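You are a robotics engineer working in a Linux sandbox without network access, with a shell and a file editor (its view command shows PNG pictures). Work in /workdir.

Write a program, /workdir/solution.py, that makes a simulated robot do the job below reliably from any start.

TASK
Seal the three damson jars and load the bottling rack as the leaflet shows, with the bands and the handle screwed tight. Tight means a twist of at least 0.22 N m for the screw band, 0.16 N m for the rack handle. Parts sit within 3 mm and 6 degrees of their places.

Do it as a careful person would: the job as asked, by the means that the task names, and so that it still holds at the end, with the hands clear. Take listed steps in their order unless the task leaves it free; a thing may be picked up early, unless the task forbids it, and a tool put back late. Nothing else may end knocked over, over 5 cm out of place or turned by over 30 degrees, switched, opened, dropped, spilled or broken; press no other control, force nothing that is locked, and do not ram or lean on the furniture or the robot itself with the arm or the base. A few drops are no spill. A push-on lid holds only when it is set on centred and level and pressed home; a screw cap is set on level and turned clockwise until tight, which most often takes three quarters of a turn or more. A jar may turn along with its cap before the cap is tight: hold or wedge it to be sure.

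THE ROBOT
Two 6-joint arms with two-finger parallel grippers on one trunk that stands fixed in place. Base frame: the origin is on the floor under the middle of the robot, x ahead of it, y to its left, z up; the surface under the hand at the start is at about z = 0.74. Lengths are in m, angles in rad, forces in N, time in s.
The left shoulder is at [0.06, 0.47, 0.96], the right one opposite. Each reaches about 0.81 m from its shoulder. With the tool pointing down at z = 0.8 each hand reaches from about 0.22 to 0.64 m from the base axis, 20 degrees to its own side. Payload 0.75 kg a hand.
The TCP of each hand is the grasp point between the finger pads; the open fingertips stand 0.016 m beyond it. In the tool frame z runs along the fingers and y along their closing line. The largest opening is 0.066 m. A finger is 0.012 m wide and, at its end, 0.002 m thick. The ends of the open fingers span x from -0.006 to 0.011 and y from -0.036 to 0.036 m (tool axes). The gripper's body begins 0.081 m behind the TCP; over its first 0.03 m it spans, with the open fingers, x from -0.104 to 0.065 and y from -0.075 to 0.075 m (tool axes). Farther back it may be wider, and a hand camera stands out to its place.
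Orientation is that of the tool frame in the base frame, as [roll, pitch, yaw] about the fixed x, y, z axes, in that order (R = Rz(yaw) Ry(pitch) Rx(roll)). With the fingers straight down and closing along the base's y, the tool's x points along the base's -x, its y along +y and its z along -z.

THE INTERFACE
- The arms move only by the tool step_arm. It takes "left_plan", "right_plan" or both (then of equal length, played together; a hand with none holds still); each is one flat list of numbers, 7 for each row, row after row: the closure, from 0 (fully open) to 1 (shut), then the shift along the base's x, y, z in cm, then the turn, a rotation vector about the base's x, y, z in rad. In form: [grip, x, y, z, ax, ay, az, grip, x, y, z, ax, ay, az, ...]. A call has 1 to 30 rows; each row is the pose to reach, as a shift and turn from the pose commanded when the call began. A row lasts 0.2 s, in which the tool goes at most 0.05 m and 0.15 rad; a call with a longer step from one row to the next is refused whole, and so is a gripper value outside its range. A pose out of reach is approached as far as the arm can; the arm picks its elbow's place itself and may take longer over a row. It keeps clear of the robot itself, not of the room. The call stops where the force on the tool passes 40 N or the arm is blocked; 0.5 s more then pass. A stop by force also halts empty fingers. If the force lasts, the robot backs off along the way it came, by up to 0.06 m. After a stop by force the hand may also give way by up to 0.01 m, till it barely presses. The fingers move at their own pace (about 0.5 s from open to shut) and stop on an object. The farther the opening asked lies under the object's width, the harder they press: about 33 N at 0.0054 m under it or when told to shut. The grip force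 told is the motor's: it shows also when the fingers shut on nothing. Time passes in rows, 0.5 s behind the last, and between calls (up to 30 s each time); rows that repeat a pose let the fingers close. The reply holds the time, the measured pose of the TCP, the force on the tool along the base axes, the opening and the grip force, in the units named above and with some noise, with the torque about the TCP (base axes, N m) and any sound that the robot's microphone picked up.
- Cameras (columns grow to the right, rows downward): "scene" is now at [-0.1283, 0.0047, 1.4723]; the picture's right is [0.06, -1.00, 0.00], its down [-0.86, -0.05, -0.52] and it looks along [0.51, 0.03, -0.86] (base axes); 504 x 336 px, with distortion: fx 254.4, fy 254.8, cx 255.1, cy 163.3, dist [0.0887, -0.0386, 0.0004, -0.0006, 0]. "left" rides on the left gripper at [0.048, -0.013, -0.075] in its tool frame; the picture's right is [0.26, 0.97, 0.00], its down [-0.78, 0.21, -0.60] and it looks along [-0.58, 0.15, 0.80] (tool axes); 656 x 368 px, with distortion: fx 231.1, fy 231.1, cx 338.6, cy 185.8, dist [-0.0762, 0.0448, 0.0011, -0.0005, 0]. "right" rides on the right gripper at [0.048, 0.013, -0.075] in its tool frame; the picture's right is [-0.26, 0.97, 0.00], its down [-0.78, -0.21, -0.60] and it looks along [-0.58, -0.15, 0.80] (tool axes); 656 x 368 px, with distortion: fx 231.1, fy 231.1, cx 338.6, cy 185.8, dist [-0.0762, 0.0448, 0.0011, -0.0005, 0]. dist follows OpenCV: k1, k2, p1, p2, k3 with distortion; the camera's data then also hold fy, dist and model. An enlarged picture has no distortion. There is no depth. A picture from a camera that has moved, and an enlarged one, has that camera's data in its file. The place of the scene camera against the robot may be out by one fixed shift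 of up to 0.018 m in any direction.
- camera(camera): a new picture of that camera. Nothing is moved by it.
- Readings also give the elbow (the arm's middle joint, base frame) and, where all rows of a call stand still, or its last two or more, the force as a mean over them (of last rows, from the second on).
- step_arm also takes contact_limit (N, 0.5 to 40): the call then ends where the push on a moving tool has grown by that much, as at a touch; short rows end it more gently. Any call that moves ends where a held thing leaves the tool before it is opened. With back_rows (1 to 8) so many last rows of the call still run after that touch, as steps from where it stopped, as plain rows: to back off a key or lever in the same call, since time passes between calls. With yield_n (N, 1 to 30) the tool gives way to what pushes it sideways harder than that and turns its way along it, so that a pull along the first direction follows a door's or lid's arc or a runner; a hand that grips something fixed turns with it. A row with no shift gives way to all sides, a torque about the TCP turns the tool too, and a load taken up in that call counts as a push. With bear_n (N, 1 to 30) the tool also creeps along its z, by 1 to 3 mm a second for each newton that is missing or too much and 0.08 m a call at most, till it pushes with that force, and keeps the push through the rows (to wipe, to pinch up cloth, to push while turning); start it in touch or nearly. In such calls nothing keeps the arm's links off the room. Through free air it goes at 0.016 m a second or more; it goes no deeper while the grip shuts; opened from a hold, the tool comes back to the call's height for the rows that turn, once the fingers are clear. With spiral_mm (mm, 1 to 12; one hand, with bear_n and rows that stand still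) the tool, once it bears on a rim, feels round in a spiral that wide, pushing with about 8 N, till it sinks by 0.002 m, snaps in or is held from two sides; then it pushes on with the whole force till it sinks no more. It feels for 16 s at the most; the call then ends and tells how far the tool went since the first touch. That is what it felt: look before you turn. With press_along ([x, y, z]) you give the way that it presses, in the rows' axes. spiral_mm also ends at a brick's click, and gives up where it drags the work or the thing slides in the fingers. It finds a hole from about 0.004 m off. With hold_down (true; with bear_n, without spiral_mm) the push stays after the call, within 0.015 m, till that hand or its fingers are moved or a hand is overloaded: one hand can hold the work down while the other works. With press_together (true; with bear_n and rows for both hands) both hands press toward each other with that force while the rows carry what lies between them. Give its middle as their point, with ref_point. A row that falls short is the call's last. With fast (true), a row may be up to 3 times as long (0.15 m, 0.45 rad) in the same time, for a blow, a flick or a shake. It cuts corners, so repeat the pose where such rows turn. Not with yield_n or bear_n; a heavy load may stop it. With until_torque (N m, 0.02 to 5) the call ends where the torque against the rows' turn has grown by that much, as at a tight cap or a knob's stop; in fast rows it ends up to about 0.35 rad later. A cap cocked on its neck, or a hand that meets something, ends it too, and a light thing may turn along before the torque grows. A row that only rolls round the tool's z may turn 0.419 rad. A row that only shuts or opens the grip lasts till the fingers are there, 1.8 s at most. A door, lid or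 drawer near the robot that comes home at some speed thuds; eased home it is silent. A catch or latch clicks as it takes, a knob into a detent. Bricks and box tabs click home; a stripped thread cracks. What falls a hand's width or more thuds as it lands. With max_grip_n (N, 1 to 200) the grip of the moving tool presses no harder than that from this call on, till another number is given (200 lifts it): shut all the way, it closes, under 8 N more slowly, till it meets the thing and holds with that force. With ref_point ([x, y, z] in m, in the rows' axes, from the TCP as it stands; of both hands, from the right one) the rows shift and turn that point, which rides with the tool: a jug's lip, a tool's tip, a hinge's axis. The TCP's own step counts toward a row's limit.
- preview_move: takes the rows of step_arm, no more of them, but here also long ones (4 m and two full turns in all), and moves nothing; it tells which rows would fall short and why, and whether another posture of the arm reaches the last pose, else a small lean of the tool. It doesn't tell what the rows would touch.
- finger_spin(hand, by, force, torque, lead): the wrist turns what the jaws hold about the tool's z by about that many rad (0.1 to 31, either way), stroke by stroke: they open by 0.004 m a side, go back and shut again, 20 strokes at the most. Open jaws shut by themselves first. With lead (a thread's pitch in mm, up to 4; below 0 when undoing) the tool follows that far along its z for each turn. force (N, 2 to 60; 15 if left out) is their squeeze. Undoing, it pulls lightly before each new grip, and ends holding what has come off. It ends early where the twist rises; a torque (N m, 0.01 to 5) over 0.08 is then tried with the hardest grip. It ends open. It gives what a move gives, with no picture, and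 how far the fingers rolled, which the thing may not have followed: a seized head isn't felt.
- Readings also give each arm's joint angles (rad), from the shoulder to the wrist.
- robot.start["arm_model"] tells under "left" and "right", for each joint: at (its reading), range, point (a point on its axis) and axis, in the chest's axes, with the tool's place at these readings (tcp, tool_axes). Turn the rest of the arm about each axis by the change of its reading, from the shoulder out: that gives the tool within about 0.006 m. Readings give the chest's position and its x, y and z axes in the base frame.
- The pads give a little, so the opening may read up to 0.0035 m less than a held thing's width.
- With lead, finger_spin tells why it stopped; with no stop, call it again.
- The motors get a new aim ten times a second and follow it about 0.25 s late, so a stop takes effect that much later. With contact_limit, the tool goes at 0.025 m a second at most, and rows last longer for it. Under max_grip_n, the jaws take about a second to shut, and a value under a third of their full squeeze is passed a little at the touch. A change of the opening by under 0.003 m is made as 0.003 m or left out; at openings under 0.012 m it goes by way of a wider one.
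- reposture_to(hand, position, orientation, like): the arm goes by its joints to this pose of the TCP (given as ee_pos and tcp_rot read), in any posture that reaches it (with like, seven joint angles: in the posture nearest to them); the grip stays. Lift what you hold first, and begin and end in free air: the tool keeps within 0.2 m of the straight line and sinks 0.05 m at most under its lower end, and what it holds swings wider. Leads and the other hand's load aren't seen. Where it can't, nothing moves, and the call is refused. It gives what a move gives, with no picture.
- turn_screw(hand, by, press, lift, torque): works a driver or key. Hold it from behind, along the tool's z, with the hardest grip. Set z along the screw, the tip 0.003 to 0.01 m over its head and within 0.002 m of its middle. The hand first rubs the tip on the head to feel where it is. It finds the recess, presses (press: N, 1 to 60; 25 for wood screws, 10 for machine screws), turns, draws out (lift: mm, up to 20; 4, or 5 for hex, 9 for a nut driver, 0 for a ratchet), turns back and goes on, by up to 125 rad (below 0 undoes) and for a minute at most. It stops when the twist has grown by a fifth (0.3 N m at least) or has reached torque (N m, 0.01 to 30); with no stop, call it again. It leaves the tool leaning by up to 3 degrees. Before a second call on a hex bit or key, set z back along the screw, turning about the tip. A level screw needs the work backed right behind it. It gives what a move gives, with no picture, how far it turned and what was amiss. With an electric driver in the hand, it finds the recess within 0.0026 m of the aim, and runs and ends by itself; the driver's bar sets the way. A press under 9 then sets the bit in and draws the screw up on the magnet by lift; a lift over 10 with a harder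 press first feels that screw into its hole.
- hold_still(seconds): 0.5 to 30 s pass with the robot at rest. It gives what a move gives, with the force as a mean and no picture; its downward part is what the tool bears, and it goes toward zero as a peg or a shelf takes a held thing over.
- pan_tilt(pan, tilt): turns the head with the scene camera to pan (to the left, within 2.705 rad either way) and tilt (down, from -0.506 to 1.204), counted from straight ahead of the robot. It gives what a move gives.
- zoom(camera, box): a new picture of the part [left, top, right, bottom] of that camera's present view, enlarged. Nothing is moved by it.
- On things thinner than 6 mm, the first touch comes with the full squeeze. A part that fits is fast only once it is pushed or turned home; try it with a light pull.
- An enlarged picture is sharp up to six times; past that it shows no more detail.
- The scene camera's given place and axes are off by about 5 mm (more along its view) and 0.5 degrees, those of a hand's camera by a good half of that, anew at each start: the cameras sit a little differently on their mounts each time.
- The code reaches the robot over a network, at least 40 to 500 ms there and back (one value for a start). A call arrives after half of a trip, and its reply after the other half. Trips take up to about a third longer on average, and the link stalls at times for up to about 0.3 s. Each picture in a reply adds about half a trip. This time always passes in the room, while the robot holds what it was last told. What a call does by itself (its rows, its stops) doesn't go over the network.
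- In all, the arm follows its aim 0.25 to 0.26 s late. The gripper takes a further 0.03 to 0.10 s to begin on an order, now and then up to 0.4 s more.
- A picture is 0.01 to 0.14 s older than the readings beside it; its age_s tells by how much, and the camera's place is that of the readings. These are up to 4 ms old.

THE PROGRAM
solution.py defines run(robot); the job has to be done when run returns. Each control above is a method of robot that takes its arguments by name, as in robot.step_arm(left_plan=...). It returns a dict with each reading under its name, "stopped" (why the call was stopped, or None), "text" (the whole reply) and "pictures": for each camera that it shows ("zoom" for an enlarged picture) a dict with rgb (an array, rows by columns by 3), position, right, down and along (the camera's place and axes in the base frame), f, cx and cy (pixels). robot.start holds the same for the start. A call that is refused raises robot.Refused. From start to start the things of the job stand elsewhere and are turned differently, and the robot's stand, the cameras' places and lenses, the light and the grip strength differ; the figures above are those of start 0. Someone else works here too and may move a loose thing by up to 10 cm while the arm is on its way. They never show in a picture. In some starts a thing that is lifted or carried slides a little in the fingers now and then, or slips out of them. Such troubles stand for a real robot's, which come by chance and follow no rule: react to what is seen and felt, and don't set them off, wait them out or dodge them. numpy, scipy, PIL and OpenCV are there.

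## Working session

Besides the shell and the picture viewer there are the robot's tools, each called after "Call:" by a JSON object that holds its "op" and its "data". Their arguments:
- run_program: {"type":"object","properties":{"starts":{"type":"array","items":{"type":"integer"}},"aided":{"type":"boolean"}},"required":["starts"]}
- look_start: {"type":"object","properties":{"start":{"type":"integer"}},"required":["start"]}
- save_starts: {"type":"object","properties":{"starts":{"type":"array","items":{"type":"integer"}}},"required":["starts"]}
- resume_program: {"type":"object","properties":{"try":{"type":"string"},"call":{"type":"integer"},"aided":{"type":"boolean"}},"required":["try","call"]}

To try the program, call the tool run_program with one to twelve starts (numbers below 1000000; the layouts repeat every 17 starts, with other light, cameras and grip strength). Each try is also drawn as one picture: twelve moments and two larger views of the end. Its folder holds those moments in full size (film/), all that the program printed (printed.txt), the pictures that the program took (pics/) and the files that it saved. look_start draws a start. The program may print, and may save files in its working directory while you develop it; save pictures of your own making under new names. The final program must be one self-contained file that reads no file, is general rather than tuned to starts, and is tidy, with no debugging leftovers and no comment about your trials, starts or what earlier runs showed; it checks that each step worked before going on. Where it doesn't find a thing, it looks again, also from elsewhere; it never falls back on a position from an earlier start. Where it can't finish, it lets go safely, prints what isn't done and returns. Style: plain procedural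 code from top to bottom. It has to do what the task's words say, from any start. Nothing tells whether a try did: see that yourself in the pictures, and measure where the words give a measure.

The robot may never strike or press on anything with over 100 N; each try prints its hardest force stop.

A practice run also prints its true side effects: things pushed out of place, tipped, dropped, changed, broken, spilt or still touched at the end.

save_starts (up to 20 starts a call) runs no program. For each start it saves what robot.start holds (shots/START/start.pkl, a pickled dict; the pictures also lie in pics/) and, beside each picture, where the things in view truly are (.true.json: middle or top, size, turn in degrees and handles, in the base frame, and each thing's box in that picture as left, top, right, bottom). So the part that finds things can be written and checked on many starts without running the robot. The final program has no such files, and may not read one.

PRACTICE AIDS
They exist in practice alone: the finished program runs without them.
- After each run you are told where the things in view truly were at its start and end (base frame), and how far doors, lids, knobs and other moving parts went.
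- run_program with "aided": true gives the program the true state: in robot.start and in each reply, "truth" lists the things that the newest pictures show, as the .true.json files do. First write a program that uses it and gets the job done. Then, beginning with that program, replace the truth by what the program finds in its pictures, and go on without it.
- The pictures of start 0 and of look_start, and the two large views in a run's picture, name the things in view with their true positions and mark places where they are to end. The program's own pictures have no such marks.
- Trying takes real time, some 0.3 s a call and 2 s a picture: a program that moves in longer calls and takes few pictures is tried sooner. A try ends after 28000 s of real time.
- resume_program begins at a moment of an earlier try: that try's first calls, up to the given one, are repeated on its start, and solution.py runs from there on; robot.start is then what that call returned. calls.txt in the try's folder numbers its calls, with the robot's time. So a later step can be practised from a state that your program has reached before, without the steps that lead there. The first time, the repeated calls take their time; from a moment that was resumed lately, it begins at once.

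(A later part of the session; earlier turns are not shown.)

View /workdir/tmp/b.png

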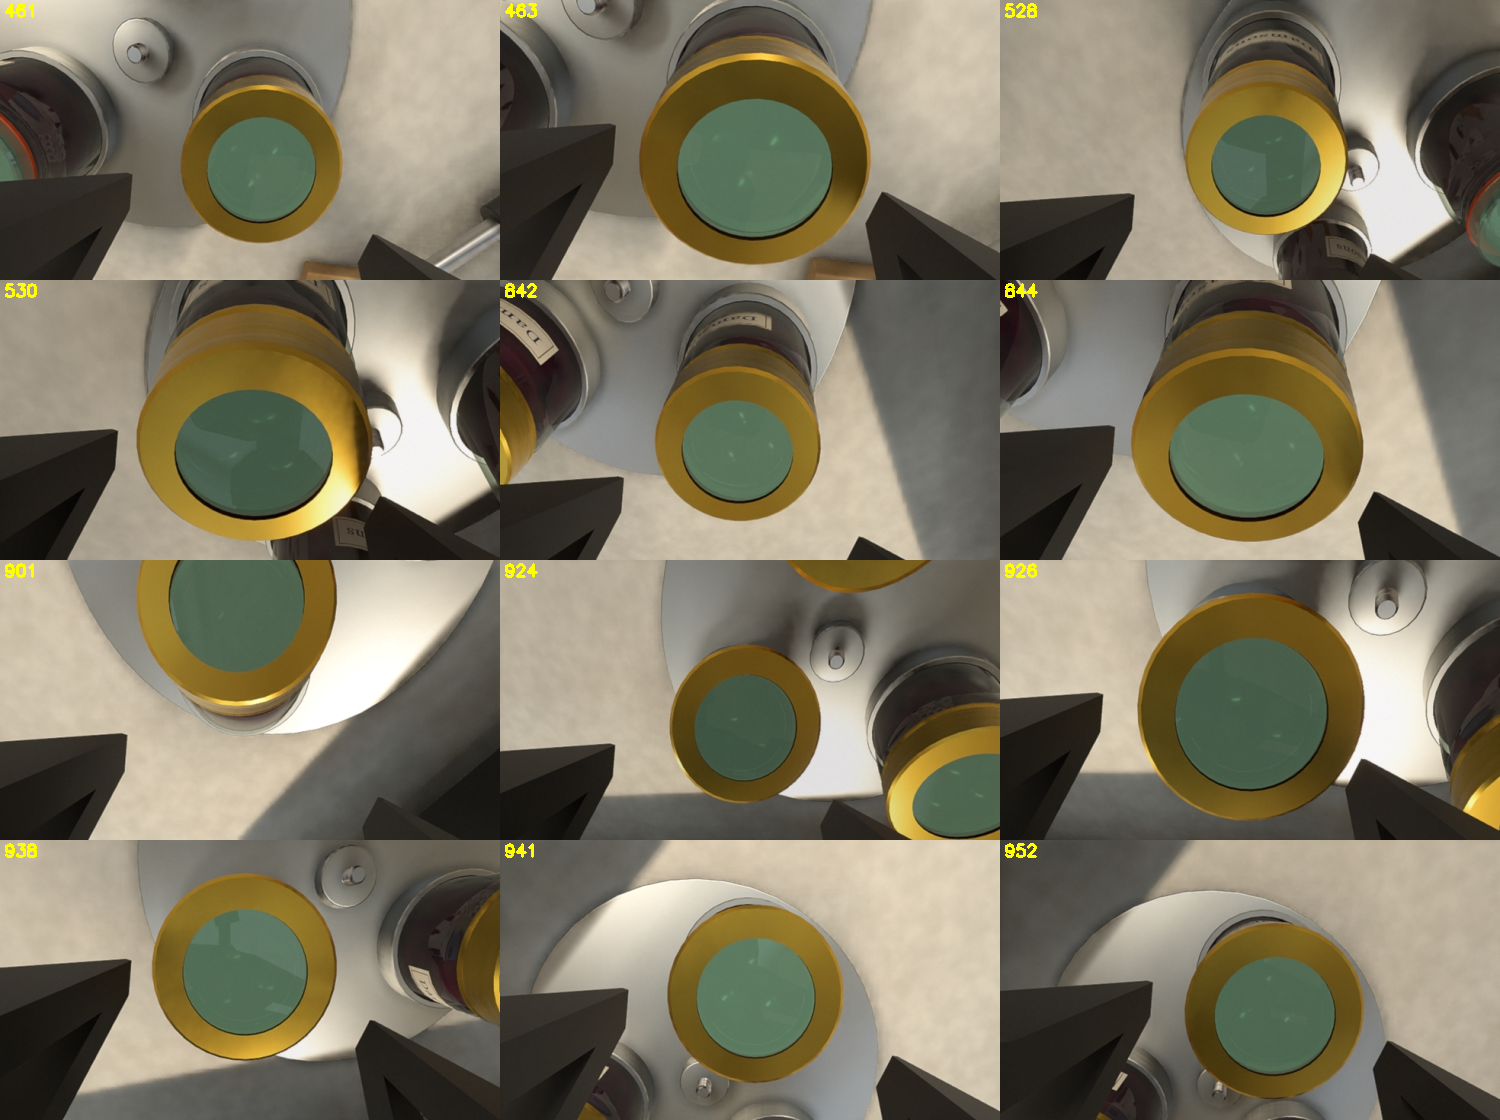

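View /workdir/tmp/a.png

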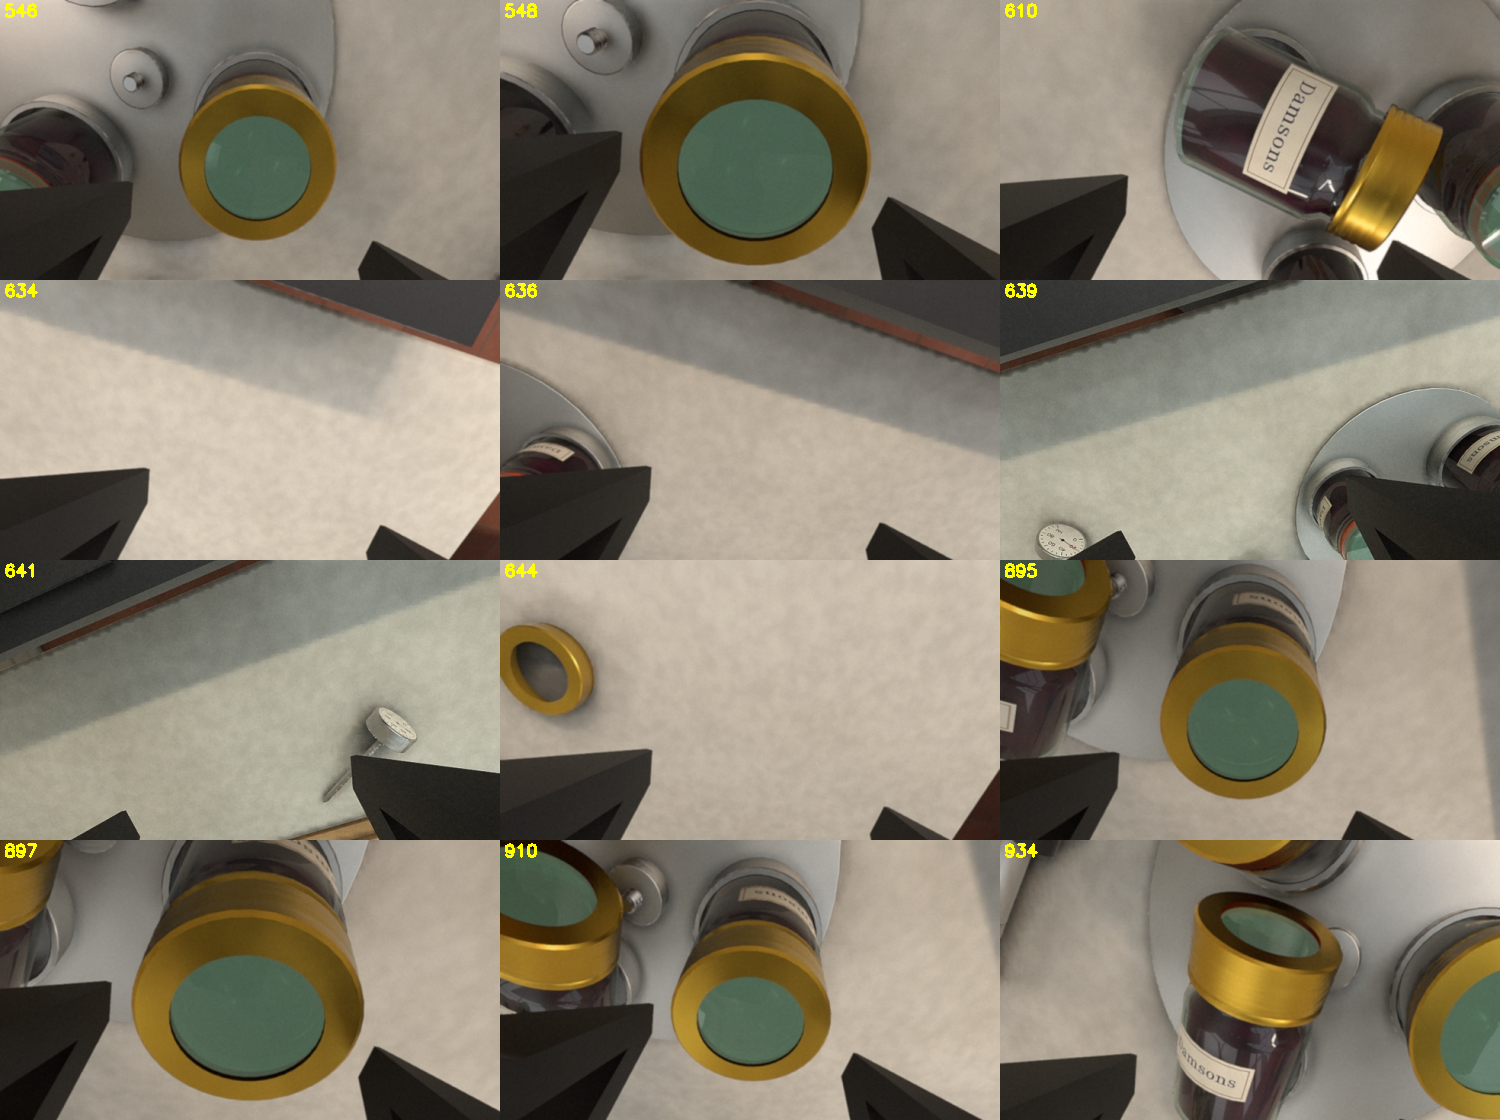

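```bash
cd /workdir; cat dev/dbg.py; ls runs | sed 's/_start.*//' | uniq -c | tail -14; ls dev tmp | tr '\n' ' '
```

```text
# ======== DEV ONLY ========
import pickle, time, traceback, os
np.set_printoptions(precision=1, suppress=True, linewidth=200)
DBG = {"n": 0, "calls": 0, "log": [], "views": [], "truth": None, "t0": time.time(), "fits": 0, "last": {}}
_print = print
def say(*a):
    with open("debug.txt", "a") as f: _print(f"[{DBG['calls']}]", *a, file=f)
def print(*a):
    import sys
    if sys.exc_info()[0]: say("TRACE", sys.exc_info()[0].__name__, [f"{t.name}:{t.lineno}" for t in traceback.extract_tb(sys.exc_info()[2]) if t.name != "g"])
    say("PRINT", *a); _print(f"[{DBG['calls']}]", *[str(x)[:150] for x in a], flush=True)
_order = order
def order(name, **k):
    r = _order(name, **k); DBG["calls"] += 1; DBG["last"] = r
    if r.get("truth") is not None:
        new = r["truth"]; DBG["truth"] = new + [t for t in DBG["truth"] or [] if not any(t["name"] == u["name"] and norm(np.subtract(t["centre"], u["centre"])) < 0.04 for u in new)][:40]; DBG["truth_now"] = new
        for t in r["truth"]: DBG.setdefault("all", {})[t["name"], tuple(np.round(t["centre"], 2))] = t
    DBG["log"].append(dict(n=DBG["calls"], name=name, args=k, r={a: b for a, b in r.items() if a not in ("pictures", "text", "truth")},
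                           arm={h: {a: np.copy(ARM[h].get(a)) for a in ("q", "aim", "sag", "band")} for h in ARM}))
    if r.get("stopped"): say("STOPPED", name, r["stopped"])
    for key in r:
        if "sound" in key or "reach" in key or "heard" in key: say("REPLY", key, r[key])
    return r
def keep_view(view):
    if "id" not in view:
        view["id"] = len(DBG["views"])
        DBG["views"].append(dict({k: view[k] for k in ("pose", "fx", "fy", "cx", "cy", "dist", "q", "tool") if k in view}, id=view["id"], call=DBG["calls"], truth=DBG.get("truth_now"), fits=[],
                                 jpg=cv2.imencode(".jpg", view["rgb"][..., ::-1], [1, 96, cv2.IMWRITE_JPEG_SAMPLING_FACTOR, 0x111111])[1], mask=np.packbits(view["mask"]), shape=view["mask"].shape))
    return DBG["views"][view["id"]]
_hand_view = hand_view
def hand_view(hand, points=None):
    v = _hand_view(hand, points); keep_view(v).update(hand=hand, width=ARM[hand]["width"]); return v
_align = align
def align(views, parts, spread, search=0.0, covers=(), reach=0.001, roll=0.0):
    o = dict(roll=roll); f = _align(views, parts, spread, search, covers, reach, roll)
    if DBG.get("quiet"): return f
    c = middle(*parts[0])
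    keep_view(views[0])["fits"].append(dict(parts=parts, spread=spread, search=search, covers=list(covers), reach=reach, o=o, fit=f, now=[(k, moved(p, c, f["motion"])) for k, p in parts]))
    if parts[0][0] != "rack" or f["good"] < 0.6 or "table" in WORLD: say(f"  fit v{views[0]['id']} {parts[0][0]} good {f['good']:.2f} n {f['count']} motion", f["motion"] * 1e3, "at", f["centre"] * 1e3)
    return f
_solve = solve_errors
def solve_errors(s):
    r = _solve(s)
    if len(s) % 7 == 0: say("  solve", r, WORLD["rack"]["pose"][0] * 1e3)
    return r
NAMES = {"bottling rack": "rack", "damson jar": "jar", "rubber ring": "ring", "glass lid": "lid", "screw band": "band", "rack handle": "handle", "bottling thermometer": "thermometer"}
def truth_near(kind, p):
    T = [t for t in DBG["truth"] or [] if NAMES.get(t["name"]) == kind]
    if not T: return None
    t = min(T, key=lambda t: norm(np.array(t["centre"]) - p)); return (np.array(t["centre"]) * 1e3).round(1).tolist(), t["yaw"], t["tilt"]
def finish():
    if "lens" in ARM.get("left", {}): snap("end")
    pickle.dump(dict(log=DBG["log"], views=DBG["views"], arm={h: {k: v for k, v in a.items() if k != "lens"} for h, a in ARM.items()}, world={k: v for k, v in WORLD.items() if k != "robot"}, extra=DBG.get("extra"), all=DBG.get("all")), open("log.pkl", "wb"))
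    print("done", "".join(p["kind"][0].upper() if p.get("tight") else p["kind"][0] for p in WORLD["parts"][1:] if p.get("done")), "t", DBG["last"].get("t"), "real", round(time.time() - DBG["t0"]), "cpu", round(time.process_time()), "pictures", len(DBG["views"]))
def snap(name):
    arm = {h: dict(a, lens={k: (np.zeros(v.shape[:2] + (0,)) if k == "rgb" else v) for k, v in a["lens"].items() if k in ("rgb", "mask", "pose", "fx", "fy", "cx", "cy", "dist")}) for h, a in ARM.items()}
    pickle.dump((arm, {k: v for k, v in WORLD.items() if k != "robot"}, DBG["calls"]), open(f"snap_{name}.pkl", "wb")); say("snap", name)
def restore(robot):
    import base64
    arm, world, DBG["calls"] = pickle.loads(base64.b64decode(SNAP)); ARM.update(arm); WORLD.update(world, robot=robot); WORLD.setdefault("mishaps", []); take_readings(robot.start)
def guarded(f):
    def run(robot):
        try: f(robot)
        except Exception as e: print("CRASH", repr(e), [f"{t.name}:{t.lineno}" for t in traceback.extract_tb(e.__traceback__)[-5:]])
        finish()
    return run

def quietly(f):
    def g(*a, **k):
        q = DBG.get("quiet"); DBG["quiet"] = True
        try: return f(*a, **k)
        finally: DBG["quiet"] = q
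    return g
_candidates = quietly(candidates)
def candidates(view, kind):
    F = _candidates(view, kind); d = keep_view(view); seen = []
    for f in F:
        if all(norm(f["centre"] - g["centre"]) > 0.025 for g in seen) and len(seen) < COUNT.get(kind, 1) + 1: seen.append(f)
    d["fits"] += [dict(parts=[(kind, f["pose"])], now=[(kind, f["pose"])], covers=[], fit=f) for f in seen]
    say(f"  cand v{d['id']} {kind}", " ".join(f"{f['quality']:.2f}@{(f['centre'] * 1e3).round().astype(int).tolist()}" for f in seen)); return F
_inspect = inspect; _quality = quality
def inspect(part):
    best = []
    def q(views, kind, fit, covers): best.append((_quality(views, kind, fit, covers), len(best), fit, views, covers)); return best[-1][0]
    globals()["quality"] = q
    try: ok = quietly(_inspect)(part)
    finally: globals()["quality"] = _quality
    if best:
        s, _, f, views, covers = max(best)
        for v in views: keep_view(v)["fits"].append(dict(parts=[(part["kind"], f["pose"])], now=[(part["kind"], f["pose"])], covers=covers, fit=f))
        say(f"  inspect v{views[0]['id']} {part['kind']} {ok}", [round(float(b[0]), 2) for b in best], show(part))
    return ok
def show(part):
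    k = part["kind"]; m = middle(k, part["pose"]); t = truth_near(k, m - WORLD.get("d", 0))
    return f"{k} {(m * 1e3).round().astype(int).tolist()} tilt {np.degrees(angle(part['pose'][1][:, 2], UP)):.0f}" + (f" err {((m - WORLD.get('d', 0)) * 1e3 - t[0]).round(1).tolist()} t{t[2]}" if t else "")
_bearings = get_bearings
def get_bearings():
    _bearings(); t = truth_near("rack", np.zeros(3))
    if t: WORLD["d"] = np.r_[WORLD["rack"]["pose"][0][:2] - np.array(t[0][:2]) / 1e3, 0]
    say("bearings", WORLD.get("d", np.zeros(3)) * 1e3, "head", (compose(WORLD["head error"], WORLD["rack"]["pose"])[0] - WORLD["rack"]["pose"][0]) * 1e3, turn_of(WORLD["head error"][1]) * 1e3)

def wrap(name, before=None, after=None):
    f = globals()[name]
    def g(*a, **k):
        if before: before(*a, **k)
        r = f(*a, **k)
        if after: after(r, *a, **k)
        return r
    globals()[name] = g
def mark(*a, **k): DBG["snaps"] = DBG.get("snaps", 0) + 1; snap(f"{DBG['calls']}")
def truth_of(kind, p):
    T = [t for t in DBG.get("truth_now") or [] if NAMES.get(t["name"]) == kind and norm(np.array(t["centre"]) - p) < 0.06]
    t = min(T, key=lambda t: norm(np.array(t["centre"]) - p)) if T else None
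    return f"{kind}:{(np.array(t['centre']) * 1e3).round().astype(int).tolist()} y{t['yaw']:.0f} t{t['tilt']}" if t else ""
def truths(part): return truth_of(part["kind"], middle(part["kind"], part["pose"])) + " " + (truth_of("jar", part["pose"][0] - 0.04 * UP) if part["kind"] in FLAT else "")
wrap("next_move", mark, lambda r, kind: say("PLAN", show(r[0]), r[1][0], "lean", round(np.degrees(grips(r[0]["kind"])[r[1][1]]["lean"])), "w", grips(r[0]["kind"])[r[1][1]]["width"], "->", r[2] if isinstance(r[2], int) else (r[2][0] * 1e3, r[2][1][:, 2])))
wrap("grasp", None, lambda r, hand, part, grip, tool, force: say("gripped", show(part), "width", ARM[hand]["width"], "force", DBG["last"][hand + "_grasp_force"], "off", (r[0] + r[1] @ grip["pad"] - compose(facing(part["pose"], grip, r), (grip["pad"], EYE))[0]) * 1e3, "moved", (tool_pose(hand)[0] - r[0]) * 1e3))
wrap("height_over", None, lambda r, hand, seat: say("  over", (compose(tool_pose(hand), ARM[hand]["held"]["grip"])[0] - seat[0]) * 1e3))
wrap("settle", None, lambda r, hand, pose, point, slack, *a: slack[0] < 0.001 and say("  settled %.1f" % r, (compose(tool_pose(hand), (point, EYE))[0] - compose(pose, (point, EYE))[0]) * 1e3))
wrap("sits", None, lambda r, hand, part, place: say("SITS", r, part["kind"], (part["pose"][0] - seat_of(part["kind"], place)[0]) * 1e3, "tilt %.1f" % np.degrees(angle(part["pose"][1][:, 2], UP)), truths(part)))
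wrap("twist", None, lambda r, reply, hand, axis: say("  twist %.2f" % r, "roll lag %.0f" % ((ARM[hand]["aim"] - ARM[hand]["q"])[5] * 1e3), "z %.1f" % (tool_pose(hand)[0][2] * 1e3), "w", ARM[hand]["width"], *[truth_of(k, tool_pose(hand)[0] - dz * UP) for k, dz in (("band", 0), ("jar", .05), ("handle", .05), ("rack", .11))]))
wrap("strokes", mark, lambda r, part: say("STROKE", r[0][0], round(np.degrees(r[0][1]["lean"])), round(np.degrees(STROKE_STEP * (len(r[0][2]) - 1)))))
wrap("wrench_stance", None, lambda r, part: say("WRENCH", r[0], round(np.degrees(r[1]["lean"])), "toward %.2f" % (r[3] * rz(-0.3) @ r[2][1][:, 1] @ ((WORLD["rack"]["pose"][0] - part["pose"][0]) * [1, 1, 0]) / 0.0662)))
wrap("shows", None, lambda r, view, kind, place: say("SHOWS", r, kind, place, "v", view.get("id")))
wrap("gone", None, lambda r, view, part: r and say("GONE", show(part)))
wrap("close_in", None, lambda r, *a: r > 2.5 and say("  closed in %.1f" % r))
wrap("run_down", None, lambda r, part, most: say("RAN", round(np.degrees(r[0])), r[1]))
wrap("tighten", None, lambda r, part: say("TIGHT", r[0] if r[1] else None))
wrap("straighten", lambda band, place: say("STRAIGHTEN", place, (band["pose"][0] - seat_of("band", place)[0]) * 1e3, np.degrees(band["pose"][1][:, 2]), truths(band)), lambda r, band, place: say("STRAIGHTENED", r))
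wrap("draw_in", lambda hand: ARM[hand]["weight"] > 1 and say("  load %.1f" % (1e3 * shoulder_load(hand, ARM[hand]["q"], ARM[hand]["weight"]))), lambda r, hand: r and say("DRAWN IN", tool_pose(hand)[0] * 1e3, truth_of("jar", tool_pose(hand)[0] - 0.06 * UP)))
wrap("centre_ring", lambda *a: (mark(), say("CENTRE RING")))
wrap("survey", lambda wary: say("SURVEY", wary), lambda r, wary: say("surveyed, missing", {k: missing(k) for k in COUNT if missing(k)}))
wrap("search_table", None, lambda r, wary: say("searched, missing", {k: missing(k) for k in COUNT if missing(k)}))
if os.path.exists("debug.txt"): os.remove("debug.txt")
      8 035
     12 036
      8 038
      8 039
      8 040
      8 041
      8 042
      8 043
      6 044
      4 045
      4 046
      8 047
      3 048
      8 049
dev: data.py dbg.py drill.py drill2.py drill3.py drill4.py e0.py fit0.py kin.py resume.py t1.py t10.py t11.py t2.py t3.py t4.py t5.py t6.py t7.py t8.py t9.py vis.py x.py  tmp: a.png an1.py an10.py an2.py an3.py an4.py an5.py an6.py an7.py an8.py an9.py b.png b1.py band.pkl band0.pkl c1.py c2.py c3.py c4.py cal.pkl close.pkl d1.py d2.py d3.py d4.py d5.py d6.py d7.py dims.py dl.sh dump.py e1.py e10.py e11.py e12.py e2.py e3.py e40.py e41.py e42.py e9.py ed.py f1.py f2.py f3.py fits.py g1.pkl g1.py g10.py g10l.py g11.py g12.py g2.py g3.py g4.py g5.py g6.py g7.py g8.py g9.py h1.py h2.py h3.py h4.py h5.py h6.py j1.py j2.pkl j2.py j3.py j4.py j5.py jar.py jars.pkl k1.py k2.py k3.py lint.py m0.png m1.png m2.png mont.py o0 o0.txt o1 o1.txt o2.txt o3.txt out_handle.pkl out_thermometer.pkl p0.png p1.png p1.py p2.py par.sh pm.py q1.py q2.py q3.py q4.py r1.py r2.py r3.py r4.py r5.py r6.py r7.py r8.py r9.py rackfit.py rows.pkl s1.py s10.py s11.py s12.py s13.py s2.py s3.py s4.py s5.py s6.py s7.py s8.py s9.py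 seg.py top.py tr.py v1.py v2.py v3.py v4.py v5.py v6.py w1.py w2.py w3.py w4.py wedge.pkl worlds0.pkl worlds1.pkl z1.py z2.py z3.py z4.py z5.py 
```

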